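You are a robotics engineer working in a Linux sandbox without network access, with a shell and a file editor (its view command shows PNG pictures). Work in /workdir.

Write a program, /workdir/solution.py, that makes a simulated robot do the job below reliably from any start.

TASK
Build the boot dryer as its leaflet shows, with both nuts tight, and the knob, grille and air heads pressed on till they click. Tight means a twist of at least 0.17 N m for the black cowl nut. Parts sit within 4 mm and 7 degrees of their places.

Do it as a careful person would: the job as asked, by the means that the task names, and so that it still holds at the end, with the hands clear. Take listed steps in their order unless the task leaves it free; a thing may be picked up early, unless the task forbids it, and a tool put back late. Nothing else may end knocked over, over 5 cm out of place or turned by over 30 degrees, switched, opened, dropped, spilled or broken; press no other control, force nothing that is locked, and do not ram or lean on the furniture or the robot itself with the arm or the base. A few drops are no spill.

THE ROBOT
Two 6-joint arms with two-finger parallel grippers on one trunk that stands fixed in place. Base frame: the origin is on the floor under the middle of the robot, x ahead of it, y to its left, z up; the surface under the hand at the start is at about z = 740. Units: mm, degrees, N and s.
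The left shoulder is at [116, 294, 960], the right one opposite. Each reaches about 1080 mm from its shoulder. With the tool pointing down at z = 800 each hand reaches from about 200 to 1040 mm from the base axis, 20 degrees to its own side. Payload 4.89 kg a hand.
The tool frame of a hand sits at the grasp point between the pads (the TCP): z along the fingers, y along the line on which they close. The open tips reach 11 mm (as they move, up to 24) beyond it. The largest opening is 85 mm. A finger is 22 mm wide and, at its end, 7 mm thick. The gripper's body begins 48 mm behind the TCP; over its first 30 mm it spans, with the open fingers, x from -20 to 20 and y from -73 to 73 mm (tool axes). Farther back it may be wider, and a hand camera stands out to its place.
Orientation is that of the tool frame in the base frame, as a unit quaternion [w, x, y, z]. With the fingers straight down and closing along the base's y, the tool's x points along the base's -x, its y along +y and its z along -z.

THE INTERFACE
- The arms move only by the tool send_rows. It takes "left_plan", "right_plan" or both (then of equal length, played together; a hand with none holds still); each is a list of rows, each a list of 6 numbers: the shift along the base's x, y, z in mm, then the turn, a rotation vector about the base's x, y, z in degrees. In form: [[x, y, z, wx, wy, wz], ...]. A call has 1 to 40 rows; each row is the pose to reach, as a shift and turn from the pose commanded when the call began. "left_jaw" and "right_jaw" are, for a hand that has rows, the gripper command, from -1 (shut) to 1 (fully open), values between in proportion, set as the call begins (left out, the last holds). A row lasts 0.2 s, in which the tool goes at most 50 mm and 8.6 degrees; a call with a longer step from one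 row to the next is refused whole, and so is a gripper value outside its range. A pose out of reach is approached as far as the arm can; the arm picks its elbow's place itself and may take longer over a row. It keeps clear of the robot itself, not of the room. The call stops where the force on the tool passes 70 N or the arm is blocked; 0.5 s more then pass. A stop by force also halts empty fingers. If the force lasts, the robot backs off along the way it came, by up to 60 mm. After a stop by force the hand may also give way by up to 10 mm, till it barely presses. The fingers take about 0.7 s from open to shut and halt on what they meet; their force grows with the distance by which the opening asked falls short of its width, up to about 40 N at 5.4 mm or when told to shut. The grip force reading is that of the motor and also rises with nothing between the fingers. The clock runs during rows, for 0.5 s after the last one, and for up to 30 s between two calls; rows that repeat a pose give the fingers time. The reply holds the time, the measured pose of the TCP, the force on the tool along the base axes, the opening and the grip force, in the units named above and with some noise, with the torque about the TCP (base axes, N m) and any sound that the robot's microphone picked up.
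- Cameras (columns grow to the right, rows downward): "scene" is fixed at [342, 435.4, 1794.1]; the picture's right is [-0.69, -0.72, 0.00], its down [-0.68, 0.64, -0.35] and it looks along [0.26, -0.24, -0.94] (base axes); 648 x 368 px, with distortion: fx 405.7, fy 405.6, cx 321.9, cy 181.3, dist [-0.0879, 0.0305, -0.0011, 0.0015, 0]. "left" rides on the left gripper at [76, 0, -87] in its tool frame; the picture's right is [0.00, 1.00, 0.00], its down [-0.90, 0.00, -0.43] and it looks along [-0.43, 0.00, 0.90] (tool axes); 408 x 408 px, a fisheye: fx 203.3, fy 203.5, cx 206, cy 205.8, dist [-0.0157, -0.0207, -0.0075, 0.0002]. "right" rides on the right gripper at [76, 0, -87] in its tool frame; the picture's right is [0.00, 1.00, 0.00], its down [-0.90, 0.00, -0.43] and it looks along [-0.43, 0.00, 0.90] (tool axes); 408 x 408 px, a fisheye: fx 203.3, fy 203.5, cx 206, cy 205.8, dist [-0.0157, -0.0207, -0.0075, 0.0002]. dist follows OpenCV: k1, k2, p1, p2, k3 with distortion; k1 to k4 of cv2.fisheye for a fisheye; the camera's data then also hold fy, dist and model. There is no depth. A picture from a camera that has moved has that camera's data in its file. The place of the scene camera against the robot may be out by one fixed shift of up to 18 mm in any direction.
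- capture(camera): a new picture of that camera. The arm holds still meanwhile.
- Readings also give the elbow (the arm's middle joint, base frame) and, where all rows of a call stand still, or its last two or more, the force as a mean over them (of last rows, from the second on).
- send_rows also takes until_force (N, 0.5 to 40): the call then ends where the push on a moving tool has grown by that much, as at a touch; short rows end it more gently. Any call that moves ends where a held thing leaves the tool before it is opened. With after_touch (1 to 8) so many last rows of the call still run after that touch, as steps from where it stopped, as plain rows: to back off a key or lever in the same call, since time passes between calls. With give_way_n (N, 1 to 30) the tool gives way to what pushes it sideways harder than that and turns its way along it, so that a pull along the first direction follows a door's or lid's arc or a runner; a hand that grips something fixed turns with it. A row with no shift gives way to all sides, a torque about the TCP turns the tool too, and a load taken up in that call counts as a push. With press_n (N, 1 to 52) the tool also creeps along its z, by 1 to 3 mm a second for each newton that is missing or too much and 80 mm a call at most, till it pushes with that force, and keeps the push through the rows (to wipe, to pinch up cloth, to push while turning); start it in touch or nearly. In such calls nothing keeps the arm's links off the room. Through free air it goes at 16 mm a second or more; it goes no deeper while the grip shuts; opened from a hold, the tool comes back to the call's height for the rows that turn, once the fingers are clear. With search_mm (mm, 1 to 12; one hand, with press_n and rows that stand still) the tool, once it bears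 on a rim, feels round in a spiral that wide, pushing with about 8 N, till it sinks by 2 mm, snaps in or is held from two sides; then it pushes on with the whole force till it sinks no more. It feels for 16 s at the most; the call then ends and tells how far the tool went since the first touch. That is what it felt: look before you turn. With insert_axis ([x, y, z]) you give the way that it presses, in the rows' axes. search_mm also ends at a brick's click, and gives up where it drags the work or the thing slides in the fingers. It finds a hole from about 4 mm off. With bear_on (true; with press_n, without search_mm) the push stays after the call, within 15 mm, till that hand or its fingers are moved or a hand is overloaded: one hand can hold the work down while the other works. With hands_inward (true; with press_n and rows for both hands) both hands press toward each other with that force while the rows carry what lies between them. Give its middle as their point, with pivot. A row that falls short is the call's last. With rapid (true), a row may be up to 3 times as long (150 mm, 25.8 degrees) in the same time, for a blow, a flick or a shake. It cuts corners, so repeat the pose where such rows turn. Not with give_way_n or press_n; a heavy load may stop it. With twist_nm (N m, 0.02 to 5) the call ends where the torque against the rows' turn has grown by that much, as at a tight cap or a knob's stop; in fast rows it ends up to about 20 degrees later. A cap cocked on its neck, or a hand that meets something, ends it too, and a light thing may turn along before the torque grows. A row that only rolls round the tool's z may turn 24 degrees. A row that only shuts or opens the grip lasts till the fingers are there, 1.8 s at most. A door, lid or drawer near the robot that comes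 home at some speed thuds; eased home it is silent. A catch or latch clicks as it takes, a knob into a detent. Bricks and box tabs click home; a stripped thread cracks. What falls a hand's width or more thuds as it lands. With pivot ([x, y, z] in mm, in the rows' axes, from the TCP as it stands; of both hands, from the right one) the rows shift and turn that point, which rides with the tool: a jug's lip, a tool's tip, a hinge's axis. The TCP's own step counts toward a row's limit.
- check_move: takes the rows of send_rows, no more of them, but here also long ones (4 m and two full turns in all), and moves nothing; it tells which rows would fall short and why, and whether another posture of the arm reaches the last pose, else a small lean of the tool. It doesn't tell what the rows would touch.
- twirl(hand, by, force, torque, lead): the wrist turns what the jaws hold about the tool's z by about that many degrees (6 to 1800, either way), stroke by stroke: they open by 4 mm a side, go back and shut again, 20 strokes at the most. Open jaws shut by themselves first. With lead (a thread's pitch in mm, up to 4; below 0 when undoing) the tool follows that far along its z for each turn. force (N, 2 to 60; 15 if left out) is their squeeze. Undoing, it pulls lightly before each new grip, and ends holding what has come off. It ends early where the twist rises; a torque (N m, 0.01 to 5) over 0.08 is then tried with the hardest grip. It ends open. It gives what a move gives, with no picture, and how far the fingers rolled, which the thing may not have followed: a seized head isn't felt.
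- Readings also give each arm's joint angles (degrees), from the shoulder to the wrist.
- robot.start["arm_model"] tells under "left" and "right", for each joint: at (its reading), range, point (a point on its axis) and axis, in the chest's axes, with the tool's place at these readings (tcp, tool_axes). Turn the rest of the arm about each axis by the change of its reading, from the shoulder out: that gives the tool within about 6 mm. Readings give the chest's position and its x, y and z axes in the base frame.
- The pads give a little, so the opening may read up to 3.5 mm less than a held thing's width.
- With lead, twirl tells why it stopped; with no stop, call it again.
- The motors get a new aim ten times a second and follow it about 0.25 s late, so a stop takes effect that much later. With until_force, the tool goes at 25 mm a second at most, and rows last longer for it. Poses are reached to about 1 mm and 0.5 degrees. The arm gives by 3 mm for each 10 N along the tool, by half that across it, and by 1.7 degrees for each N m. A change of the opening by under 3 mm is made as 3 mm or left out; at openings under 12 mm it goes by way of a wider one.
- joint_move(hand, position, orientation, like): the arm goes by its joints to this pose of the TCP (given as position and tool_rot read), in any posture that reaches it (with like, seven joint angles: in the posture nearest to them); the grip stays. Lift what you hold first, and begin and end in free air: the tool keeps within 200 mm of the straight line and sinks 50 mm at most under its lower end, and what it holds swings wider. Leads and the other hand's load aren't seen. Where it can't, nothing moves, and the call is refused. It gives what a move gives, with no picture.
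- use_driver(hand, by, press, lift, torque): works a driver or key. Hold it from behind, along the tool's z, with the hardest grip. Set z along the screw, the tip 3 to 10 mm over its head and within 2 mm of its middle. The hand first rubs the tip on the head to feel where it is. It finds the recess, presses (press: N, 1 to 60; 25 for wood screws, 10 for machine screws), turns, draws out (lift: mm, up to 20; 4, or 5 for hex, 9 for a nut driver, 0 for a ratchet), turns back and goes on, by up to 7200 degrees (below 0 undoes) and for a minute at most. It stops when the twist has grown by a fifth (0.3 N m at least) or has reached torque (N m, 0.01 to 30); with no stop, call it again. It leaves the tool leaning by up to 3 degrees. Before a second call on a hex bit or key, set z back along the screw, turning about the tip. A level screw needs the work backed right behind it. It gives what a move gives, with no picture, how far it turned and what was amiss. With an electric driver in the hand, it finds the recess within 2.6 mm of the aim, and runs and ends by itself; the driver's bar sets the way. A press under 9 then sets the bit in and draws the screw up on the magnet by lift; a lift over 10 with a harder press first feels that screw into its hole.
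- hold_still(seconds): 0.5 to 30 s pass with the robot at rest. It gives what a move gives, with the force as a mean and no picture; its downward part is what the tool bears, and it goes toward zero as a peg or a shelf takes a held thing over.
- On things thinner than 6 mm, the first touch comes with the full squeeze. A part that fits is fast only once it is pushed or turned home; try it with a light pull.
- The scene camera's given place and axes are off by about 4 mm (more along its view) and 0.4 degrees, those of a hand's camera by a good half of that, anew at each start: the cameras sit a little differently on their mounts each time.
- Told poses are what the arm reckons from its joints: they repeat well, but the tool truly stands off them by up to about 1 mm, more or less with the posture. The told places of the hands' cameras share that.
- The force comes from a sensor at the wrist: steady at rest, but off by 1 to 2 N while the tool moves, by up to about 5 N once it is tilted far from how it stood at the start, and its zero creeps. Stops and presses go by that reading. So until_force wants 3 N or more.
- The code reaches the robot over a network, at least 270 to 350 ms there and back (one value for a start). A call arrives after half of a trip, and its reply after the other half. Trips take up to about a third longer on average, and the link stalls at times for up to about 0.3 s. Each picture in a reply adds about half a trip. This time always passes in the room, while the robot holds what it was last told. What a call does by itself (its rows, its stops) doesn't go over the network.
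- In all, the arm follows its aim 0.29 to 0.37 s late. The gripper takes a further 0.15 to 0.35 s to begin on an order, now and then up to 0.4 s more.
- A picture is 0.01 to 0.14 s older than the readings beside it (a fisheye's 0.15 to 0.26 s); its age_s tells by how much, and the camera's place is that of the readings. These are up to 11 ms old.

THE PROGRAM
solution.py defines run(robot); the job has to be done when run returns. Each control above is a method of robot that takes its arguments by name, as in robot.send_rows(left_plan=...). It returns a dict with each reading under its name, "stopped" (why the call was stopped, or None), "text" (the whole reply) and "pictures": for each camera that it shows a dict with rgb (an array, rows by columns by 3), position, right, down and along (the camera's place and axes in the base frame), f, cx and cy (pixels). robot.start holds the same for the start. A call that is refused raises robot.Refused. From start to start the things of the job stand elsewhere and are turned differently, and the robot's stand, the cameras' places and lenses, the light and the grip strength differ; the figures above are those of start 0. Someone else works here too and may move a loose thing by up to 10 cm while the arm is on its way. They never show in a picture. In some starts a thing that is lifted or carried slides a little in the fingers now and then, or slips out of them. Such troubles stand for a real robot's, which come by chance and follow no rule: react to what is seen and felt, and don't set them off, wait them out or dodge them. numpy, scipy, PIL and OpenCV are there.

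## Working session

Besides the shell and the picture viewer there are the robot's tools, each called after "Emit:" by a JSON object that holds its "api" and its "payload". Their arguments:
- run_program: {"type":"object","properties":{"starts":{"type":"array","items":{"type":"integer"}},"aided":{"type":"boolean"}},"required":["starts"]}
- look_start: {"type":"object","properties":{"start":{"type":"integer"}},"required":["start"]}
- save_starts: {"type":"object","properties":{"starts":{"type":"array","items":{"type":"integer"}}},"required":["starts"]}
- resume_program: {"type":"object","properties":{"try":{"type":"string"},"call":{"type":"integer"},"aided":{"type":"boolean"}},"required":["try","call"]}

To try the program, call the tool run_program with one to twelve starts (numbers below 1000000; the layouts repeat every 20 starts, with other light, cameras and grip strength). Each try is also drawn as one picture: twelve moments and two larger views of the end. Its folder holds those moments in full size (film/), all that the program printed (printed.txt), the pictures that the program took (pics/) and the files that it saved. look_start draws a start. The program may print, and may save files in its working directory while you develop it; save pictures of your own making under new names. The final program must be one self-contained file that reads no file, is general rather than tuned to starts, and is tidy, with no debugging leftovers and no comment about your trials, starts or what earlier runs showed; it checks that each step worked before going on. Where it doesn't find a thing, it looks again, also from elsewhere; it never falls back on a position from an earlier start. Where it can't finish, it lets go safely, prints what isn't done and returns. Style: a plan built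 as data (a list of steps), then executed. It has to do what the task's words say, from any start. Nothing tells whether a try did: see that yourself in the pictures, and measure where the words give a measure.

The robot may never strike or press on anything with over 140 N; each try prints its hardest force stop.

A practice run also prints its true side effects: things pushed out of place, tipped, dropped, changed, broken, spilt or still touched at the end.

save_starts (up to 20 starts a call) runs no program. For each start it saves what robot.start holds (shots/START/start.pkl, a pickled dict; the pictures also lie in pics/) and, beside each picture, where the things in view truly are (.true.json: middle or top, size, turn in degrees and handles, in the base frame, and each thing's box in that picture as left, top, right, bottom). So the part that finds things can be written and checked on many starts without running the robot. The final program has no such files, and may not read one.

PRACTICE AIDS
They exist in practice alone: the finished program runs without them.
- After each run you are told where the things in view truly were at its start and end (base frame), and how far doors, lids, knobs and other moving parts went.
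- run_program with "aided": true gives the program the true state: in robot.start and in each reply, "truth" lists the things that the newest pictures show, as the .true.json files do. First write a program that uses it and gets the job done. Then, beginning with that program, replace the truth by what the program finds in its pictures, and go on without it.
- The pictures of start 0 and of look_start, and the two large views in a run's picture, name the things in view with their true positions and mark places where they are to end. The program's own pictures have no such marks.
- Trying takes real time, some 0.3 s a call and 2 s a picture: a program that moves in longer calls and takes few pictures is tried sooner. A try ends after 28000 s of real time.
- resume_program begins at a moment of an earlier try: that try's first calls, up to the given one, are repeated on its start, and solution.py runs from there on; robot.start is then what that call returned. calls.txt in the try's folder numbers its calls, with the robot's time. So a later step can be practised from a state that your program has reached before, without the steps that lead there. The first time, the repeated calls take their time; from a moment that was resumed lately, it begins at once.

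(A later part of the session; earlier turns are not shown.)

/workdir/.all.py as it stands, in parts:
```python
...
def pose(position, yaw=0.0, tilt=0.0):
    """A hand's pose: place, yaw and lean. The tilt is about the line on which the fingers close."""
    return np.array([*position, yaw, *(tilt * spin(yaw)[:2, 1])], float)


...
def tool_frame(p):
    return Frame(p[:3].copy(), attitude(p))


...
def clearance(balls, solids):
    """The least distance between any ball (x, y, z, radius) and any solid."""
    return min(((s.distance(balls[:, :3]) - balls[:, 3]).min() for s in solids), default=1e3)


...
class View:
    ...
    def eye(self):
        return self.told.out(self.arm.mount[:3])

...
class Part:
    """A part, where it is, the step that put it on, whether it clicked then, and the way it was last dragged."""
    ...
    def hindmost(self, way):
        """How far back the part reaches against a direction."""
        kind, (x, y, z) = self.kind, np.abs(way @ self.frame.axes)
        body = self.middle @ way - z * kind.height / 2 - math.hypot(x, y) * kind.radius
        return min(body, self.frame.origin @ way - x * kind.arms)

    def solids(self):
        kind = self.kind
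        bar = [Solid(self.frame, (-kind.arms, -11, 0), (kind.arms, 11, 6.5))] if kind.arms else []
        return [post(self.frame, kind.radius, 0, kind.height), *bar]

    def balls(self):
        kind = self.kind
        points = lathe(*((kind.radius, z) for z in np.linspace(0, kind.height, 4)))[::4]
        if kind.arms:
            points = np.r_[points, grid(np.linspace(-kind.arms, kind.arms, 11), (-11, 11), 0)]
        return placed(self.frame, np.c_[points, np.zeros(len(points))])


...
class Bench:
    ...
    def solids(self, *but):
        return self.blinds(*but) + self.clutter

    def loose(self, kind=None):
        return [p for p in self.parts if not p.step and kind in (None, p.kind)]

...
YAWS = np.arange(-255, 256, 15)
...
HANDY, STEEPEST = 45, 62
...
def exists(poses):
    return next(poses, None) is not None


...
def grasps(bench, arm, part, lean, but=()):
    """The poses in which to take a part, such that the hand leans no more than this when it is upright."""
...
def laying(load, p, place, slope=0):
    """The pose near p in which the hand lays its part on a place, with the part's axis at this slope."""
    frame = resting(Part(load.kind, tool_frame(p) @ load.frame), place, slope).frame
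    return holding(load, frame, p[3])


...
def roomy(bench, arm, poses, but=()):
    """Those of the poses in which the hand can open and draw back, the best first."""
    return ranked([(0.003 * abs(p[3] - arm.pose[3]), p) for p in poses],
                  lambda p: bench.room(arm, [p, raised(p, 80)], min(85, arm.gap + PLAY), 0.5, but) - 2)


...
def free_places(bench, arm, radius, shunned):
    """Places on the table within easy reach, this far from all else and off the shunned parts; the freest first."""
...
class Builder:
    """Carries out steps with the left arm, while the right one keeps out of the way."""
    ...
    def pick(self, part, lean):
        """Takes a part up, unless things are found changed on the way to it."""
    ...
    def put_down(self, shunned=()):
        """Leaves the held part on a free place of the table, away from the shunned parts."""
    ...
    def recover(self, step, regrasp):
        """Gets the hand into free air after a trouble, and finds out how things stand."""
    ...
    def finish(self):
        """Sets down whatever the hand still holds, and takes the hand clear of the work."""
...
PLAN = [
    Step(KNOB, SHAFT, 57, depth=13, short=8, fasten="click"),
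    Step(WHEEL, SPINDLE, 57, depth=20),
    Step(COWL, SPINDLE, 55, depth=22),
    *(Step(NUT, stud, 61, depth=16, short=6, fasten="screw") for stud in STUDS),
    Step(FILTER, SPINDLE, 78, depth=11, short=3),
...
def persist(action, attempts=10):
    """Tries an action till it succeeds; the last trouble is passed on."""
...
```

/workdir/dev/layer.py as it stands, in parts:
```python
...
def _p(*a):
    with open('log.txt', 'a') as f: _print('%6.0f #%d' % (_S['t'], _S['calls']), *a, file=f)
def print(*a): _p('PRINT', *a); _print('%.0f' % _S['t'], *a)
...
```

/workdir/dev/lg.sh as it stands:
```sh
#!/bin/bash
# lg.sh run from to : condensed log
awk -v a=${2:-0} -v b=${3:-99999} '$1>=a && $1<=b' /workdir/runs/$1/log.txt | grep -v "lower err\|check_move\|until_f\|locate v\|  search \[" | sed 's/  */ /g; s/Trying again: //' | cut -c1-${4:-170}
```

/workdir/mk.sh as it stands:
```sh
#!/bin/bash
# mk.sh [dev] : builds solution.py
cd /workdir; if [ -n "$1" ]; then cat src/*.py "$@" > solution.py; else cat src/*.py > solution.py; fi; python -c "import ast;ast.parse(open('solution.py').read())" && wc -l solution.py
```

```bash
cd /workdir && ls dev/h*.py; cat dev/hN.py; cat dev/layer.py | head -100
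```

```text
dev/hB.py
dev/hD.py
dev/hN.py
dev/hP.py
import random
_approach = Builder.approach
def _approach2(B, part, *a):
    m = part.middle; r = _approach(B, part, *a)
    _p('  shifted', part.kind.name, part.middle - m, 'gap', B.arm.gap)
    return r
Builder.approach = _approach2
_way_out = way_out
def _run(robot):
    global way_out
    B = Builder(robot); persist(B.survey); arm, bench = B.arm, B.bench
    for step in (PLAN[11], PLAN[7], PLAN[15], PLAN[0], PLAN[2]):
        try:
            B.fetch(step)
            kind = step.kind
            place = free_places(bench, arm, 30, ())[0]
            if kind is COWL:
                B.put_down()
            elif kind is not KNOB:
                g = B.travel([pose(place.origin + (0, 0, kind.tips + 60), arm.pose[3])], above=10)
                arm.go(g); arm.go(pose(g[:3], g[3], 25))
                arm.grip(arm.gap + 14); arm.move(raised(arm.pose, 80)); arm.load, bench.held = None, []
                B.search()
            else: B.put_down()
            part = min(bench.loose(kind), key=lambda p: math.dist(p.middle, place.origin))
            for n in range(2):
                if part not in bench.parts: part = min(bench.loose(kind), key=lambda p: math.dist(p.middle, part.middle))
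                way = unit(part.axis * (1, 1, 0)) * (1, -1)[n] if part.lying else spin(90 * n)[:, 0]
                way_out = lambda b, p: way
                _p('WAY', way, part.lying)
                if exists(touches(bench, arm, part, way)): B.nudge(part)
                B.refresh(B.look_from([pose(part.middle + (0, 0, 110), arm.pose[3])]))
                _p('   after', part in bench.parts, part.middle, part.axis, _true(part))
            way_out = _way_out
            if part in bench.parts and part.lying:
                for lean in (HANDY, 135, 180):
                    if exists(grasps(bench, arm, part, lean)):
                        B.pick(part, lean)
                        if arm.load: B.put_down()
                        break
        except Trouble as t:
            print('FAILED', step.kind.name, t)
            with suppress(Trouble): B.recover(step, True)
    B.finish()


# ================= DEV LAYER
import pickle, time as _time, traceback
_S = {'n': 0, 'truth': [], 't': 0, 'calls': 0}
np.set_printoptions(suppress=True, precision=1, linewidth=200)
_print = print
def _p(*a):
    with open('log.txt', 'a') as f: _print('%6.0f #%d' % (_S['t'], _S['calls']), *a, file=f)
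def print(*a): _p('PRINT', *a); _print('%.0f' % _S['t'], *a)
class _Robot:
    def __init__(s, r): s.r = r; s.start = r.start; s.Refused = r.Refused
    def __getattr__(s, name):
        f = getattr(s.r, name)
        def g(**k):
            _S['calls'] += 1
            rep = f(**k); _S['t'] = rep.get('time', _S['t'])
            if rep.get('truth'): _S['truth'] = rep['truth']
            if name == 'capture': _S['rep'] = rep
            o = {a: b for a, b in k.items() if 'plan' not in a and 'jaw' not in a and a != 'camera'}
            if name not in ('capture', 'check_move') and (o or rep.get('stopped') or rep.get('heard')):
                sd = 'right' if 'right_plan' in k else 'left'
                _p('   ', name.replace('send_rows', ''), ' '.join('%s=%s' % (a[:7], b) for a, b in o.items()), 'z', rep[sd + '_position'][2], 'F', rep[sd + '_wrist_force'], 'Mz', rep[sd + '_moment'][2], 'gap', rep[sd + '_finger_gap'], '|', str(rep.get('stopped'))[:90].split(';')[0].replace('the force on the tool changed by as much as was asked','touch'), '|', rep.get('heard'),
                   {a: b for a, b in rep.items() if not a.startswith(('left', 'right', 'chest', 'stopped')) and a not in ('time', 'text', 'pictures', 'stopped', 'heard', 'truth') and 'so far' not in a} or '')
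            if name == 'check_move' and 'would fall short' in rep['text']: _p('    check_move:', rep['text'][:200].replace('\n', ' '))
            return rep
        return g
_note = Arm.note
def _note2(a, reply): _note(a, reply); a.reply = reply
Arm.note = _note2
_look = Arm.look
def _look2(a):
    v = _look(a); rep = _S['rep']; v.n = _S['n']; _S['n'] += 1
    b = _S['builder'].bench; b = b if b and b.walls else None
    pickle.dump({'side': a.side, 'pic': rep['pictures'][a.side], 'read': {k: x for k, x in a.reply.items() if k not in ('pictures', 'truth')}, 'truth': rep.get('truth'), 'mount': a.mount, 'call': _S['calls'],
                 'load': a.load and (a.load.kind.name, a.load.frame.origin, a.load.frame.axes),
                 'base': b and (b.base.origin, b.base.axes), 'parts': b and [(p.kind.name, p.frame.origin, p.frame.axes, p.step and PLAN.index(p.step)) for p in b.parts]}, open('v%03d.pkl' % v.n, 'wb'))
    return v
Arm.look = _look2
def _true(part):
    T = [t for t in _S['truth'] if t['name'].endswith(part.kind.name)]
    if not T: return ''
    t = min(T, key=lambda t: math.dist(t['centre'], part.middle))
    return 'true %s t%s' % (np.array(t['centre']) - part.middle, t.get('tilt'))
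def _wrap(cls, name, before=None, after=None):
    if not hasattr(cls, name): return
    f = getattr(cls, name)
    def g(s, *a, **k):
        x = before(s, *a, **k) if before else None
        r = f(s, *a, **k)
        if after: after(s, x, r, *a, **k)
        return r
    setattr(cls, name, g)
_match = match
def match(*a, **k):
    _S['m'] = _match(*a, **k); return _S['m']
_m = lambda: 'm %.2f/%.2f' % _S['m']
_wrap(Builder, '__init__', lambda s, r: _S.update(builder=s))
_wrap(Builder, 'survey', None, lambda s, x, r, *a: _p('survey', s.bench.base.origin, round(s.bench.base.yaw, 1), 'mount', s.arm.mount.round(2), 'missing', [k.name for k in KINDS if s.bench.missing(k)]))
_wrap(Builder, 'install', lambda s, st: _p('STEP', PLAN.index(st), st.kind.name))
_wrap(Builder, 'search', lambda s, *a: s.bench.lacking() and (_p('  search', [k.name for k in s.bench.lacking()]) or 1), lambda s, x, r, *a: x and _p('  searched', [k.name for k in s.bench.lacking()]))
_wrap(Builder, 'put_down', lambda s, *a: _p('  put down', s.arm.load.kind.name), lambda s, x, r, *a: _p('  laid', s.bench.parts[-1].middle, 'slope %.0f' % s.bench.parts[-1].frame.tilt, 'hand', s.arm.pose))
_wrap(Builder, 'pick', None, lambda s, x, r, part, lean: _p('  pick', bool(s.arm.load), part.kind.name, part.middle, 'tilt %.0f' % part.frame.tilt, 'hand', s.arm.pose, 'gap', s.arm.gap, _true(part)))
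_wrap(Builder, 'nudge', lambda s, part: part.middle, lambda s, x, r, part: _p('  nudge', part.kind.name, x, '->', part.middle, 'hand', s.arm.pose, _true(part)))
def _ml(s, x, r, view):
    arm = s.arm; part = arm.carried(); pads = [0, 0, tip_reach(arm.gap) - 8]
    _p('  load v%d' % view.n, 'slid', arm.load.frame.out(x.into(pads)) - pads, 'turn', rotvec(arm.load.frame.axes @ x.axes.T), 'm %.2f' % match([view], part.kind.lines_in_hand or part.kind.lines, part.frame)[0], _true(part))
_wrap(Builder, 'measure_load', lambda s, view: s.arm.load.frame, _ml)
_wrap(Builder, 'locate', lambda s, step, view: s.bench.seat(step), lambda s, x, r, step, view: _p('  locate v%d' % view.n, r.origin - x.origin, 'tilt %.1f' % r.tilt, _m()))
_wrap(Builder, 'sighting', None, lambda s, x, r, step, view: _p('  inspect v%d %s score %.2f h %.1f' % (view.n, step.kind.name, *r), _true(s.bench.fitted(step))))
def _u0(b, *a): return {p: p.frame for p in b.parts}
def _u1(b, x, r, *a):
    v = a[-1][-1] if isinstance(a[-1], list) else a[-1]
    for p in x:
        if p not in b.parts: _p('  GONE', 'v%d' % v.n, p.kind.name, x[p].origin, _true(p))
        elif math.dist(p.frame.origin, x[p].origin) > 5: _p('  JUMP', 'v%d' % v.n, p.kind.name, x[p].origin, p.frame.origin, _true(p))
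    for p in b.parts:
        if p not in x: _p('  FOUND', 'v%d' % v.n, p.kind.name, p.middle, 'axis', (100 * p.axis).round(), 'tilt %.0f' % p.frame.tilt, 'm %.2f' % match(a[-1], p.kind.lines, p.frame, b.blinds(p))[0], _true(p))
_wrap(Bench, 'follow', _u0, _u1)
_wrap(Bench, 'identify', _u0, _u1)
_wrap(Builder, 'examine', lambda s, p, v: _p('  suspect v%d' % v.n, p.kind.name, p.middle, 'axis', (100 * p.axis).round(), 'm %.2f' % match([v], p.kind.lines, p.frame, s.bench.blinds())[0], _true(p)))
_run = run
def run(robot):
    try: _run(_Robot(robot))
    except Exception: print(traceback.format_exc())
    _p('END cpu %.0f' % _time.process_time())
_wrap(Arm, 'lower', lambda s, *w, **k: s.pose - w[-1], lambda s, x, r, *w, **k: _p('    lower err', x[:2], '->', (s.pose - w[-1])[:3]))
```

```bash
cd /workdir && cat > dev/hU.py <<'EOF'
_slant, _parkings = slant, parkings
def _parkings2(bench, arm, shunned):
    load, kind = arm.load, arm.load.kind
    for slope in (180, 90, 0):
        if abs(180 - load.frame.tilt - slope) < STEEPEST:
            for place in free_places(bench, arm, kind.radius + 10, shunned):
                for p in roomy(bench, arm, [laying(load, pose((0, 0, 0), yaw), place, slope) for yaw in YAWS[::2]]):
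                    laid = Part(kind, tool_frame(p) @ load.frame)
                    if (clearance(laid.balls(), bench.solids()) > 8 and laid.hindmost(np.eye(3)[0]) > bench.front
                            and (slope == 180 or exists(grasps(bench, arm, laid, max(0, 180 - slope - HANDY))))):
                        yield p
                        break
def _flip(B, step):
    global slant, parkings
    slant, parkings = (lambda part, p: 180 - _slant(part, p)), _parkings2
    try:
        for n in range(5):
            part = max(B.bench.loose(step.kind), key=lambda p: p.frame.tilt)
            if part.frame.tilt > 135: break
            for lean in (45, 135, 180):
                if exists(grasps(B.bench, B.arm, part, lean)):
                    B.pick(part, lean)
                    if B.arm.load: B.put_down()
                    break
        _p('FLIPPED', step.kind.name, part.frame.tilt)
    except (Trouble, ValueError) as t:
        print('flip failed', step.kind.name, t)
        slant, parkings = _slant, _parkings
        with suppress(Trouble): B.recover(step, True)
    slant, parkings = _slant, _parkings
Builder.tighten = lambda B, step: None
def _run(robot):
    B = Builder(robot); persist(B.survey)
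    for n, step in enumerate(PLAN[:7]):
        if n in (0, 1, 4, 6): _flip(B, step)
        try: persist(partial(B.attempt, step), 4)
        except Trouble as t:
            print('FAILED', n, step.kind.name, t)
            with suppress(Trouble): B.recover(step, True)
    B.finish()
EOF
./mk.sh dev/layer.py dev/hU.py
```

```text
1966 solution.py
```

Emit:
{"api": "run_program", "payload": {"starts": [203,214,218,210,207,200], "aided": true}}

```text
start 203: the program ran to its end; ended at 871 s after 445 calls; force stops 0; side effects: none; picture: runs/029_start203/film.png
truly, at the start (base frame, mm): fan wheel middle [322.0, 313.0, 747.0], turned 33.0 degrees; fan cowl middle [247.0, 514.0, 757.0], turned -91.0 degrees; dust filter middle [297.0, 647.0, 748.0], turned 31.0 degrees; cedar cartridge middle [322.0, 476.0, 761.0], turned -54.0 degrees; long air tube middle [593.0, 324.0, 810.0], turned 105.0 degrees; cedar cartridge middle [296.0, 42.0, 761.0], turned -21.0 degrees; long air tube middle [355.0, 73.0, 810.0], turned 13.0 degrees; cedar cartridge middle [595.0, 625.0, 761.0], turned 146.0 degrees; short air tube middle [618.0, 671.0, 785.0], turned 88.0 degrees; cedar cartridge middle [487.0, -14.0, 761.0], turned -8.0 degrees; short air tube middle [670.0, 64.0, 785.0], turned 89.0 degrees; fan grille middle [456.0, 53.0, 749.0], turned -96.0 degrees; heat knob middle [394.0, 578.0, 749.0], turned -124.0 degrees; black cowl nut middle [310.0, 381.0, 747.0], turned -50.0 degrees; black cowl nut middle [374.0, -57.0, 747.0], turned -36.0 degrees; air head middle [490.0, 624.0, 762.0], turned 56.0 degrees
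truly, at the end (base frame, mm): fan cowl middle [433.0, 335.0, 812.0], turned -90.0 degrees; dust filter middle [432.0, 335.0, 826.0], turned 32.0 degrees; cedar cartridge middle [322.0, 476.0, 761.0], turned -54.0 degrees; long air tube middle [593.0, 324.0, 810.0], turned 105.0 degrees; cedar cartridge middle [296.0, 42.0, 761.0], turned -21.0 degrees; long air tube middle [355.0, 73.0, 810.0], turned 13.0 degrees; cedar cartridge middle [595.0, 625.0, 761.0], turned 146.0 degrees; short air tube middle [618.0, 671.0, 785.0], turned 88.0 degrees; cedar cartridge middle [487.0, -14.0, 761.0], turned -8.0 degrees; short air tube middle [670.0, 64.0, 785.0], turned 89.0 degrees; fan grille middle [433.0, 335.0, 830.0], turned -147.0 degrees; heat knob middle [433.0, 188.0, 806.0], turned -84.0 degrees; black cowl nut middle [433.0, 401.0, 814.0], turned -111.0 degrees; black cowl nut middle [433.0, 269.0, 814.0], turned -37.0 degrees; air head middle [490.0, 624.0, 762.0], turned 56.0 degrees; air head middle [547.0, 14.0, 762.0], turned -17.0 degrees

start 214: the program ran to its end; ended at 727 s after 383 calls; force stops 0; side effects: none; picture: runs/029_start214/film.png
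truly, at the start (base frame, mm): fan wheel middle [784.0, -37.0, 747.0], turned 34.0 degrees; fan cowl middle [401.0, 216.0, 757.0], turned -113.0 degrees; dust filter middle [437.0, 392.0, 748.0], turned -102.0 degrees; cedar cartridge middle [360.0, 480.0, 761.0], turned 156.0 degrees; long air tube middle [428.0, 530.0, 810.0], turned 180.0 degrees; cedar cartridge middle [701.0, -49.0, 761.0], turned -56.0 degrees; long air tube middle [517.0, -62.0, 810.0], turned 177.0 degrees; cedar cartridge middle [679.0, 482.0, 761.0], turned -98.0 degrees; short air tube middle [443.0, 454.0, 785.0], turned -162.0 degrees; cedar cartridge middle [623.0, -128.0, 761.0], turned 100.0 degrees; short air tube middle [445.0, -156.0, 785.0], turned -48.0 degrees; fan grille middle [403.0, 83.0, 749.0], turned -167.0 degrees; heat knob middle [501.0, 483.0, 749.0], turned -92.0 degrees; black cowl nut middle [568.0, 566.0, 747.0], turned 169.0 degrees; black cowl nut middle [445.0, -15.0, 747.0], turned -109.0 degrees; air head middle [349.0, 376.0, 762.0], turned -31.0 degrees
truly, at the end (base frame, mm): fan cowl middle [534.0, 235.0, 812.0], turned -90.0 degrees; dust filter middle [535.0, 235.0, 826.0], turned -101.0 degrees; cedar cartridge middle [360.0, 480.0, 761.0], turned 156.0 degrees; long air tube middle [428.0, 530.0, 810.0], turned 180.0 degrees; cedar cartridge middle [701.0, -49.0, 761.0], turned -56.0 degrees; long air tube middle [517.0, -62.0, 810.0], turned 177.0 degrees; cedar cartridge middle [679.0, 482.0, 761.0], turned -98.0 degrees; short air tube middle [443.0, 454.0, 785.0], turned -162.0 degrees; cedar cartridge middle [623.0, -128.0, 761.0], turned 100.0 degrees; short air tube middle [445.0, -156.0, 785.0], turned -48.0 degrees; fan grille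 middle [534.0, 235.0, 830.0], turned -150.0 degrees; heat knob middle [534.0, 88.0, 806.0], turned -103.0 degrees; black cowl nut middle [534.0, 301.0, 814.0], turned -149.0 degrees; black cowl nut middle [534.0, 169.0, 814.0], turned -109.0 degrees; air head middle [349.0, 376.0, 762.0], turned -31.0 degrees; air head middle [380.0, -62.0, 762.0], turned 132.0 degrees
242 flip failed fan wheel the fan wheel slipped out of the fingers

start 218: the program ran to its end; ended at 895 s after 458 calls; force stops 0; side effects: none; picture: runs/029_start218/film.png
truly, at the start (base frame, mm): fan wheel middle [442.0, 74.0, 747.0], turned 98.0 degrees; fan cowl middle [532.0, 138.0, 757.0], turned -83.0 degrees; dust filter middle [447.0, 259.0, 748.0], turned 114.0 degrees; cedar cartridge middle [526.0, 302.0, 761.0], turned -175.0 degrees; long air tube middle [532.0, 543.0, 810.0], turned 98.0 degrees; cedar cartridge middle [512.0, 251.0, 761.0], turned -42.0 degrees; long air tube middle [657.0, -82.0, 810.0], turned 153.0 degrees; cedar cartridge middle [785.0, 378.0, 761.0], turned -6.0 degrees; short air tube middle [787.0, 500.0, 785.0], turned -41.0 degrees; cedar cartridge middle [791.0, 16.0, 761.0], turned 95.0 degrees; short air tube middle [757.0, -46.0, 785.0], turned 51.0 degrees; fan grille middle [567.0, -68.0, 749.0], turned -9.0 degrees; heat knob middle [598.0, 536.0, 749.0], turned 13.0 degrees; black cowl nut middle [687.0, 583.0, 747.0], turned 62.0 degrees; black cowl nut middle [804.0, 158.0, 747.0], turned 105.0 degrees; air head middle [520.0, 447.0, 762.0], turned 79.0 degrees
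truly, at the end (base frame, mm): fan cowl middle [634.0, 285.0, 812.0], turned -90.0 degrees; dust filter middle [634.0, 285.0, 826.0], turned 115.0 degrees; cedar cartridge middle [526.0, 302.0, 761.0], turned -175.0 degrees; long air tube middle [532.0, 543.0, 810.0], turned 98.0 degrees; cedar cartridge middle [512.0, 251.0, 761.0], turned -42.0 degrees; long air tube middle [657.0, -82.0, 810.0], turned 153.0 degrees; cedar cartridge middle [785.0, 378.0, 761.0], turned -6.0 degrees; short air tube middle [787.0, 500.0, 785.0], turned -41.0 degrees; cedar cartridge middle [791.0, 16.0, 761.0], turned 95.0 degrees; short air tube middle [757.0, -46.0, 785.0], turned 51.0 degrees; fan grille middle [634.0, 285.0, 830.0], turned 2.0 degrees; heat knob middle [634.0, 138.0, 806.0], turned -141.0 degrees; black cowl nut middle [633.0, 351.0, 814.0], turned -97.0 degrees; black cowl nut middle [634.0, 219.0, 814.0], turned 105.0 degrees; air head middle [520.0, 447.0, 762.0], turned 79.0 degrees; air head middle [464.0, -15.0, 762.0], turned 33.0 degrees
610 flip failed cowl nut the fingers did not get hold of the cowl nut

start 210: the program ran to its end; ended at 871 s after 457 calls; force stops 0; side effects: none; picture: runs/029_start210/film.png
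truly, at the start (base frame, mm): fan wheel middle [613.0, -166.0, 747.0], turned -3.0 degrees; fan cowl middle [269.0, 274.0, 757.0], turned 107.0 degrees; dust filter middle [360.0, 96.0, 748.0], turned 2.0 degrees; cedar cartridge middle [410.0, 237.0, 761.0], turned -26.0 degrees; long air tube middle [506.0, 389.0, 810.0], turned -86.0 degrees; cedar cartridge middle [313.0, 53.0, 761.0], turned -78.0 degrees; long air tube middle [335.0, -140.0, 810.0], turned 136.0 degrees; cedar cartridge middle [395.0, 145.0, 761.0], turned -2.0 degrees; short air tube middle [639.0, 504.0, 785.0], turned -65.0 degrees; cedar cartridge middle [303.0, -14.0, 761.0], turned -151.0 degrees; short air tube middle [514.0, -89.0, 785.0], turned 6.0 degrees; fan grille middle [369.0, -29.0, 749.0], turned -89.0 degrees; heat knob middle [494.0, 513.0, 749.0], turned -47.0 degrees; black cowl nut middle [303.0, 504.0, 747.0], turned 167.0 degrees; black cowl nut middle [352.0, 206.0, 747.0], turned 145.0 degrees; air head middle [378.0, 393.0, 762.0], turned 163.0 degrees
truly, at the end (base frame, mm): fan cowl middle [482.0, 185.0, 812.0], turned 90.0 degrees; dust filter middle [483.0, 185.0, 826.0], turned 4.0 degrees; cedar cartridge middle [410.0, 237.0, 761.0], turned -26.0 degrees; long air tube middle [506.0, 389.0, 810.0], turned -86.0 degrees; cedar cartridge middle [313.0, 53.0, 761.0], turned -78.0 degrees; long air tube middle [335.0, -140.0, 810.0], turned 136.0 degrees; cedar cartridge middle [395.0, 145.0, 761.0], turned -2.0 degrees; short air tube middle [639.0, 504.0, 785.0], turned -65.0 degrees; cedar cartridge middle [303.0, -14.0, 761.0], turned -151.0 degrees; short air tube middle [514.0, -89.0, 785.0], turned 6.0 degrees; fan grille middle [482.0, 185.0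, 830.0], turned 123.0 degrees; heat knob middle [483.0, 38.0, 806.0], turned -128.0 degrees; black cowl nut middle [483.0, 251.0, 814.0], turned 124.0 degrees; black cowl nut middle [483.0, 119.0, 814.0], turned 144.0 degrees; air head middle [378.0, 393.0, 762.0], turned 163.0 degrees; air head middle [446.0, -109.0, 762.0], turned 73.0 degrees

start 207: the program ran to its end; ended at 871 s after 456 calls; force stops 0; side effects: none; picture: runs/029_start207/film.png
truly, at the start (base frame, mm): fan wheel middle [573.0, -56.0, 747.0], turned -159.0 degrees; fan cowl middle [381.0, 187.0, 757.0], turned -97.0 degrees; dust filter middle [300.0, 139.0, 748.0], turned -110.0 degrees; cedar cartridge middle [418.0, 423.0, 761.0], turned 134.0 degrees; long air tube middle [647.0, 503.0, 810.0], turned -172.0 degrees; cedar cartridge middle [480.0, -211.0, 761.0], turned -132.0 degrees; long air tube middle [312.0, -208.0, 810.0], turned 103.0 degrees; cedar cartridge middle [568.0, 518.0, 761.0], turned 42.0 degrees; short air tube middle [546.0, 347.0, 785.0], turned -112.0 degrees; cedar cartridge middle [303.0, -110.0, 761.0], turned 156.0 degrees; short air tube middle [396.0, -67.0, 785.0], turned 113.0 degrees; fan grille middle [310.0, -13.0, 749.0], turned 43.0 degrees; heat knob middle [404.0, 334.0, 749.0], turned 41.0 degrees; black cowl nut middle [460.0, 339.0, 747.0], turned -104.0 degrees; black cowl nut middle [407.0, -143.0, 747.0], turned 96.0 degrees; air head middle [571.0, 464.0, 762.0], turned -90.0 degrees
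truly, at the end (base frame, mm): fan cowl middle [484.0, 185.0, 812.0], turned -91.0 degrees; dust filter middle [484.0, 186.0, 826.0], turned -111.0 degrees; cedar cartridge middle [418.0, 423.0, 761.0], turned 134.0 degrees; long air tube middle [647.0, 503.0, 810.0], turned -172.0 degrees; cedar cartridge middle [480.0, -211.0, 761.0], turned -132.0 degrees; long air tube middle [312.0, -208.0, 810.0], turned 103.0 degrees; cedar cartridge middle [568.0, 518.0, 761.0], turned 42.0 degrees; short air tube middle [546.0, 347.0, 785.0], turned -112.0 degrees; cedar cartridge middle [303.0, -110.0, 761.0], turned 156.0 degrees; short air tube middle [396.0, -67.0, 785.0], turned 113.0 degrees; fan grille middle [484.0, 185.0, 830.0], turned 95.0 degrees; heat knob middle [483.0, 38.0, 806.0], turned -132.0 degrees; black cowl nut middle [484.0, 251.0, 814.0], turned -151.0 degrees; black cowl nut middle [484.0, 119.0, 814.0], turned 98.0 degrees; air head middle [571.0, 464.0, 762.0], turned -90.0 degrees; air head middle [512.0, -130.0, 762.0], turned 111.0 degrees

start 200: the program ran to its end; ended at 795 s after 427 calls; force stops 0; side effects: none; picture: runs/029_start200/film.png
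truly, at the start (base frame, mm): fan wheel middle [469.0, 29.0, 747.0], turned -73.0 degrees; fan cowl middle [539.0, 391.0, 757.0], turned 4.0 degrees; dust filter middle [817.0, 468.0, 748.0], turned 79.0 degrees; cedar cartridge middle [499.0, 510.0, 761.0], turned 33.0 degrees; long air tube middle [746.0, 476.0, 810.0], turned -175.0 degrees; cedar cartridge middle [851.0, -210.0, 761.0], turned -33.0 degrees; long air tube middle [506.0, -123.0, 810.0], turned -129.0 degrees; cedar cartridge middle [911.0, 380.0, 761.0], turned 115.0 degrees; short air tube middle [769.0, 351.0, 785.0], turned 112.0 degrees; cedar cartridge middle [730.0, -111.0, 761.0], turned -101.0 degrees; short air tube middle [655.0, -64.0, 785.0], turned 167.0 degrees; fan grille middle [430.0, -92.0, 749.0], turned -112.0 degrees; heat knob middle [504.0, 249.0, 749.0], turned 53.0 degrees; black cowl nut middle [486.0, 117.0, 747.0], turned 89.0 degrees; black cowl nut middle [734.0, -46.0, 747.0], turned 54.0 degrees; air head middle [515.0, 182.0, 762.0], turned -162.0 degrees
truly, at the end (base frame, mm): fan cowl middle [632.0, 185.0, 812.0], turned 90.0 degrees; dust filter middle [632.0, 185.0, 826.0], turned 69.0 degrees; cedar cartridge middle [499.0, 510.0, 761.0], turned 33.0 degrees; long air tube middle [746.0, 476.0, 810.0], turned -175.0 degrees; cedar cartridge middle [851.0, -210.0, 761.0], turned -33.0 degrees; long air tube middle [506.0, -123.0, 810.0], turned -129.0 degrees; cedar cartridge middle [911.0, 380.0, 761.0], turned 115.0 degrees; short air tube middle [769.0, 351.0, 785.0], turned 112.0 degrees; cedar cartridge middle [730.0, -111.0, 761.0], turned -101.0 degrees; short air tube middle [655.0, -64.0, 785.0], turned 167.0 degrees; fan grille middle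 [632.0, 185.0, 830.0], turned -123.0 degrees; heat knob middle [633.0, 38.0, 806.0], turned 47.0 degrees; black cowl nut middle [633.0, 251.0, 814.0], turned 120.0 degrees; black cowl nut middle [633.0, 119.0, 814.0], turned 56.0 degrees; air head middle [515.0, 182.0, 762.0], turned -162.0 degrees; air head middle [553.0, -51.0, 762.0], turned 149.0 degrees
624 flip failed fan grille the fingers did not get hold of the fan grille
```

```bash
cd /workdir && for d in runs/029*; do echo $d; grep -h "FLIPPED\|PRINT\|FAILED\|GONE\|END" $d/log.txt | sed 's/  */ /g' | cut -c1-120; done; dev/lg.sh 029_start218 500 720 170
```

```text
runs/029_start200
 106 #60 FLIPPED heat knob 180.0
 259 #141 FLIPPED fan wheel 179.99999809090409
 467 #252 FLIPPED cowl nut 179.99999914622634
 624 #338 PRINT flip failed fan grille the fingers did not get hold of the fan grille
 795 #427 END cpu 42
runs/029_start203
 127 #65 FLIPPED heat knob 179.99999774112726
 297 #150 FLIPPED fan wheel 180.0
 410 #206 GONE v41 air head [246.8 161.3 740. ] true [243.2 462.7 0. ] t0
 577 #293 FLIPPED cowl nut 179.99999879258172
 763 #389 FLIPPED fan grille 180.0
 871 #445 END cpu 61
runs/029_start207
 112 #61 FLIPPED heat knob 179.99999914622634
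 350 #180 FLIPPED fan wheel 179.9999979086902
 608 #310 FLIPPED cowl nut 179.99999774112726
 773 #402 FLIPPED fan grille 179.99999758516347
 871 #456 END cpu 55
runs/029_start210
 110 #59 FLIPPED heat knob 179.99999914622634
 274 #142 FLIPPED fan wheel 179.99999914622634
 577 #303 FLIPPED cowl nut 90.00000000008885
 761 #401 FLIPPED fan grille 180.0
 871 #457 END cpu 59
runs/029_start214
 114 #59 FLIPPED heat knob 179.99999809090409
 242 #121 PRINT flip failed fan wheel the fan wheel slipped out of the fingers
 464 #237 FLIPPED cowl nut 179.99999914622634
 628 #329 FLIPPED fan grille 179.9999979086902
 727 #383 END cpu 50
runs/029_start218
 120 #60 FLIPPED heat knob 179.99999914622634
 296 #146 FLIPPED fan wheel 180.0
 493 #248 GONE v51 cowl nut [511.4 151.1 752.5] true [ -2.6 -14.9 -5.5] t0
 610 #305 PRINT flip failed cowl nut the fingers did not get hold of the cowl nut
 794 #403 FLIPPED fan grille 180.0
 895 #458 END cpu 51
 502 #253 suspect v52 cowl nut [505.7 139.6 752.5] axis [49. 87. -0.] m 0.75 true [ 1.3 3.4 -5.5] t0
 529 #267 FOUND v55 cowl nut [507.3 144. 747. ] axis [ -0. -0. 100.] tilt 0 m 0.60 true [-0.3 -1. -0. ] t0
 529 #267 searched []
 529 #267 pick False cowl nut [509.6 157.9 752.5] tilt 90 hand [506.1 139.8 810.4 110.3 23.3 8.4] gap 84.8 true [ -2.6 -14.9 -5.5] t0
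 549 #275 pick True cowl nut [507.8 142.2 747. ] tilt 0 hand [510.6 129.8 764.8 -74.6 57.9 15.6] gap 24.4 true [-0.8 0.8 -0. ] t0
 549 #275 put down cowl nut
 562 #278 load v58 slid [ 1.7 -0. -1. ] turn [ 0. -0. -0.] m 0.91 true [ 1.8 -1.7 -1.4] t0
 570 #282 laid [509.2 94.7 747. ] slope 0 hand [506.3 106.4 834.9 104.6 -57.9 -15. ]
 583 #290 pick True cowl nut [509.5 93.1 747. ] tilt 0 hand [506. 105.8 764.8 104.8 -57.7 -15.6] gap 24.4 true [ 1.5 -1.1 -0. ] t0
 583 #290 put down cowl nut
 587 #293 load v61 slid [-0.4 0. -0.7] turn [-0. 0. 0.] m 0.74 true [ 0.6 -0.7 -2.5] t90
 595 #297 laid [509.4 94.7 752.5] slope 90 hand [514. 77.9 836.7 105.1 29.2 7.7]
 601 #301 JUMP v62 cowl nut [507.6 101.5 752.5] [512.1 103.8 752.5] true [ 1.1 -1. 0.5] t90
 610 #305 PRINT flip failed cowl nut the fingers did not get hold of the cowl nut
 622 #312 suspect v64 cowl nut [510.9 91.7 752.5] axis [ 51. -86. -0.] m 0.97 true [ 0.1 -0.7 0.5] t90
 650 #326 FOUND v67 cowl nut [510.8 90.9 752.5] axis [ 46. -89. -0.] tilt 90 m 0.39 true [0.2 0.1 0.5] t90
 650 #326 searched []
 650 #326 STEP 4 cowl nut
 669 #334 pick True cowl nut [511.5 90.4 752.5] tilt 90 hand [521.5 73.1 767.1 -59.7 39. 22.5] gap 24.9 true [-0.5 0.6 0.5] t90
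 669 #334 put down cowl nut
 674 #337 load v70 slid [-0.3 0. -0.3] turn [0. 0. 0.] m 0.88 true [ 1.1 -0.3 -2. ] t1
 682 #341 laid [509.9 94.3 747. ] slope 0 hand [498.8 104.8 839.2 -45.4 -32. -32. ]
 695 #349 pick True cowl nut [511.7 93.5 747. ] tilt 0 hand [511.9 93.5 766.6 -45.2 -0.2 0.2] gap 24.9 true [-0.7 0.5 -0. ] t1
 699 #352 load v73 slid [-0. 0. -1.7] turn [ 0. -0. -0.] m 0.92 true [-0.6 0.6 -0.5] t1
 707 #356 STEP 5 dust filter
```

```bash
cd /workdir && dev/lg.sh 029_start203 370 480 170; dev/lg.sh 029_start210 400 660 150 | grep -v "load v\|put down"
```

```text
 373 #183 laid [693.6 -17.6 747. ] slope 0 hand [687.5 -23.8 836.6 44.9 31.7 -32. ]
 387 #191 pick True fan wheel [694.2 -18. 747. ] tilt 0 hand [694.3 -17.6 765.2 45.4 0.2 -0.1] gap 36.8 true [-0.2 0. -0. ] t0
 392 #194 load v39 slid [ 0. -0. -0.6] turn [-0. 0. 0.] m 0.94 true [ 0.5 0.7 -0.8] t0
 403 #200 inspect v40 fan wheel score 0.95 h 0.9 true [-0.4 0.7 0.2] t0
 403 #200 STEP 2 fan cowl
 410 #206 GONE v41 air head [246.8 161.3 740. ] true [243.2 462.7 0. ] t0
 416 #211 suspect v42 air head [248.8 167.8 759.5] axis [17. 99. -0.] m 0.93 true [241.2 456.2 2.5] t0
 444 #227 FOUND v45 air head [247.4 162.8 762. ] axis [ -0. -0. 100.] tilt 0 m 0.89 true [242.6 461.2 -0. ] t0
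 444 #227 searched []
 444 #227 pick False fan cowl [246.3 512.5 757. ] tilt 0 hand [249.5 167.8 829.5 109.9 23.2 8.7] gap 84.8 true [0.7 1.5 0. ] t0
 462 #235 pick True fan cowl [247. 512.7 757. ] tilt 0 hand [249.5 514.2 774. 28.5 -7.3 13.2] gap 57.6 true [0. 0.3 0. ] t0
 466 #238 load v48 slid [-0. -0. 0.2] turn [ 0.1 0. -0.5] m 0.92 true [-0.2 0.8 -0.1] t0
 477 #244 inspect v49 fan cowl score 0.97 h -0.3 true [0.4 0.9 0.2] t0
 477 #244 STEP 3 cowl nut
 400 #208 inspect v44 fan cowl score 0.87 h 0.2 true [ 0.8 1. -0. ] t0
 400 #208 STEP 3 cowl nut
 413 #216 pick True cowl nut [352.8 205.5 747. ] tilt 0 hand [353. 204.4 766.3 -89.8 -0.1 0.1] gap 24.8 true [0.2 0.5 0. ] t0
 440 #233 pick True cowl nut [302.9 503.6 747. ] tilt 0 hand [306.3 493. 767.5 -75.3 43.8 11.7] gap 24.8 true [0.1 1.4 0. ] t0
 460 #241 laid [ 712.1 -133.1 747. ] slope 0 hand [ 705.3 -141. 837.3 -134.7 32.1 -32.4]
 474 #249 pick True cowl nut [ 713.8 -133.2 747. ] tilt 0 hand [ 707.5 -144.1 766.1 -119.5 45.8 -26.1] gap 24.0 true [ 0.2 0.2 -0. ] t0
 493 #257 laid [328.8 217.9 747. ] slope 0 hand [ 325.7 206.1 836.7 -105. 50.8 -13.4]
 507 #265 pick True cowl nut [328.9 218. 747. ] tilt 0 hand [ 322.9 206.6 763.8 -120.2 51.9 -29.9] gap 24.8 true [ 1.1 -0. -0. ] t1
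 521 #272 laid [327.5 217.9 747. ] slope 0 hand [ 318.9 209.3 834.2 -135.2 42.3 -42.4]
 534 #280 pick True cowl nut [327.3 218.5 747. ] tilt 0 hand [ 317.4 209.3 764.4 -134.8 42.4 -42.4] gap 24.8 true [ 0.7 0.5 -0. ] t0
 546 #287 laid [328.5 218.3 752.5] slope 90 hand [ 340.4 230.5 836.8 -135.2 -21.3 20.9]
 561 #295 pick True cowl nut [329.6 216.7 752.5] tilt 90 hand [ 315.4 201.6 764.4 -136.2 41.8 -43.2] gap 24.0 true [ 1.4 -0.7 -0.5] t91
 577 #303 laid [ 712. -133.9 747. ] slope 180 hand [ 700.6 -131.1 838. -14.7 -8. -28.6]
 577 #303 FLIPPED cowl nut 90.00000000008885
 577 #303 STEP 4 cowl nut
 592 #311 pick True cowl nut [ 714.2 -133.2 747. ] tilt 180 hand [ 699.8 -136.3 767.6 15.3 12. -43.6] gap 24.3 true [-2.2 0.2 -0. ] t180
 608 #319 laid [327.9 217.7 752.5] slope 90 hand [333.2 238. 834.2 75.2 -43.4 11.6]
 627 #327 pick True cowl nut [327.9 217.1 752.5] tilt 90 hand [ 323.4 196.2 765.3 -104.8 50.4 -13.7] gap 24.3 true [ 1.1 0.9 -0.5] t90
 643 #335 laid [ 712.1 -133.7 747. ] slope 0 hand [ 699.8 -137.2 839.1 14.9 9.6 -35.9]
 657 #343 pick True cowl nut [ 713.6 -133.6 747. ] tilt 0 hand [ 713.1 -134. 767. 15.1 -0.6 -0.2] gap 24.3 true [-1.6 -1.4 -0. ] t1
```

```bash
cd /workdir && python - <<'EOF'
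p='/workdir/src/00_head.py'; s=open(p).read()
s='''"""Builds the boot dryer in the order of its leaflet.

PLAN lists the steps. The left hand's camera finds the base and the parts by fitting their outlines to its pictures.
Each part is then taken, put on, fastened and checked; one that has moved or fallen is searched for and taken again.
Lengths are in mm, angles in degrees, forces in N and twists in N m.
"""
'''+s
open(p,'w').write(s)
EOF
./mk.sh && (python -m pyflakes solution.py 2>&1 || true) | head; awk 'length>120' solution.py | wc -l; grep -n "truth\|open(\|pickle\|print(" solution.py; sed -n 1,30p solution.py; sed -n '/def measure_base/,/def measure_room/p;/def free_places/,/^def ascent/p' solution.py; cp solution.py dev/plain_v1.py
```

```text
1845 solution.py
python3.13: No module named pyflakes
0
1831:            print(f"Trying again: {trouble}.")
1842:        print(f"Stopped: {trouble}.")
1845:        print("Not done: " + ", ".join(step.kind.name for step in steps) if steps else "The boot dryer is built.")
"""Builds the boot dryer in the order of its leaflet.

PLAN lists the steps. The left hand's camera finds the base and the parts by fitting their outlines to its pictures.
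Each part is then taken, put on, fastened and checked; one that has moved or fallen is searched for and taken again.
Lengths are in mm, angles in degrees, forces in N and twists in N m.
"""
import heapq
import math
from contextlib import suppress
from dataclasses import dataclass, field
from functools import lru_cache, partial
from itertools import chain, islice, product, takewhile

import cv2
import numpy as np
from scipy import ndimage
from scipy.spatial.transform import Rotation

TABLE = 740.0


# ------------------------------------------------------------------ geometry

UP = np.array([0.0, 0.0, 1.0])
DOWN = np.diag([-1.0, 1.0, -1.0])


def first(pair):
    return pair[0]

    def measure_base(self, views, learner):
        """Places the base exactly, and with it the learner's camera on its mount."""
        base = find_base(views, self.base.origin, 60) or self.base
        for reaches in ((10, 8, 6, 4, 3, 2), (4, 3, 2, 1.5, 1.5)):
            self.base = base = fit(views, BASE_LINES, base, (20, 20, 1, 0, 0, 5), reaches, learner=learner)
        if min((match([view], BASE_LINES, base)[0] for view in views), default=0) < 0.5:
            raise Trouble("the base is not seen clearly")

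    def measure_room(self, views):
def free_places(bench, arm, radius, shunned):
    """Places on the table within easy reach, this far from all else and off the shunned parts; the freest first."""
    points = grid(bench.xs[::8], bench.ys[::8], TABLE + 10)
    away, out = (np.linalg.norm(points[:, :2] - c[:2], axis=1) for c in (bench.base.origin, arm.pivots[0]))
    free = np.min([s.distance(points) for s in bench.solids()]
                  + [points[:, 0] - bench.front, bench.ys[-1] - 100 - points[:, 1]], 0)
    free[(away > 400) | (out < 320) | (out > 860)] = 0
    for part in shunned:
        free[np.linalg.norm(points - part.middle, axis=1) < 250] = 0
    order = np.argsort(0.02 * away - np.minimum(free, 120))
    return [standing(*points[n, :2]) for n in order if free[n] > radius]


def parkings(bench, arm, shunned):
    """Poses in which to leave the held part on the table: as upright as may be, and handy to take again."""
    load, kind = arm.load, arm.load.kind
    for slope in kind.slopes:
        if abs(180 - load.frame.tilt - slope) < STEEPEST:
            for place in free_places(bench, arm, kind.radius + 10, shunned):
                for p in roomy(bench, arm, [laying(load, pose((0, 0, 0), yaw), place, slope) for yaw in YAWS[::2]]):
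                    laid = Part(kind, tool_frame(p) @ load.frame)
                    if (clearance(laid.balls(), bench.solids()) > 8 and laid.hindmost(np.eye(3)[0]) > bench.front
                            and exists(grasps(bench, arm, laid, max(0, slope - HANDY)))):
                        yield p
                        break


def ascent(arm, p, z, hub):
```

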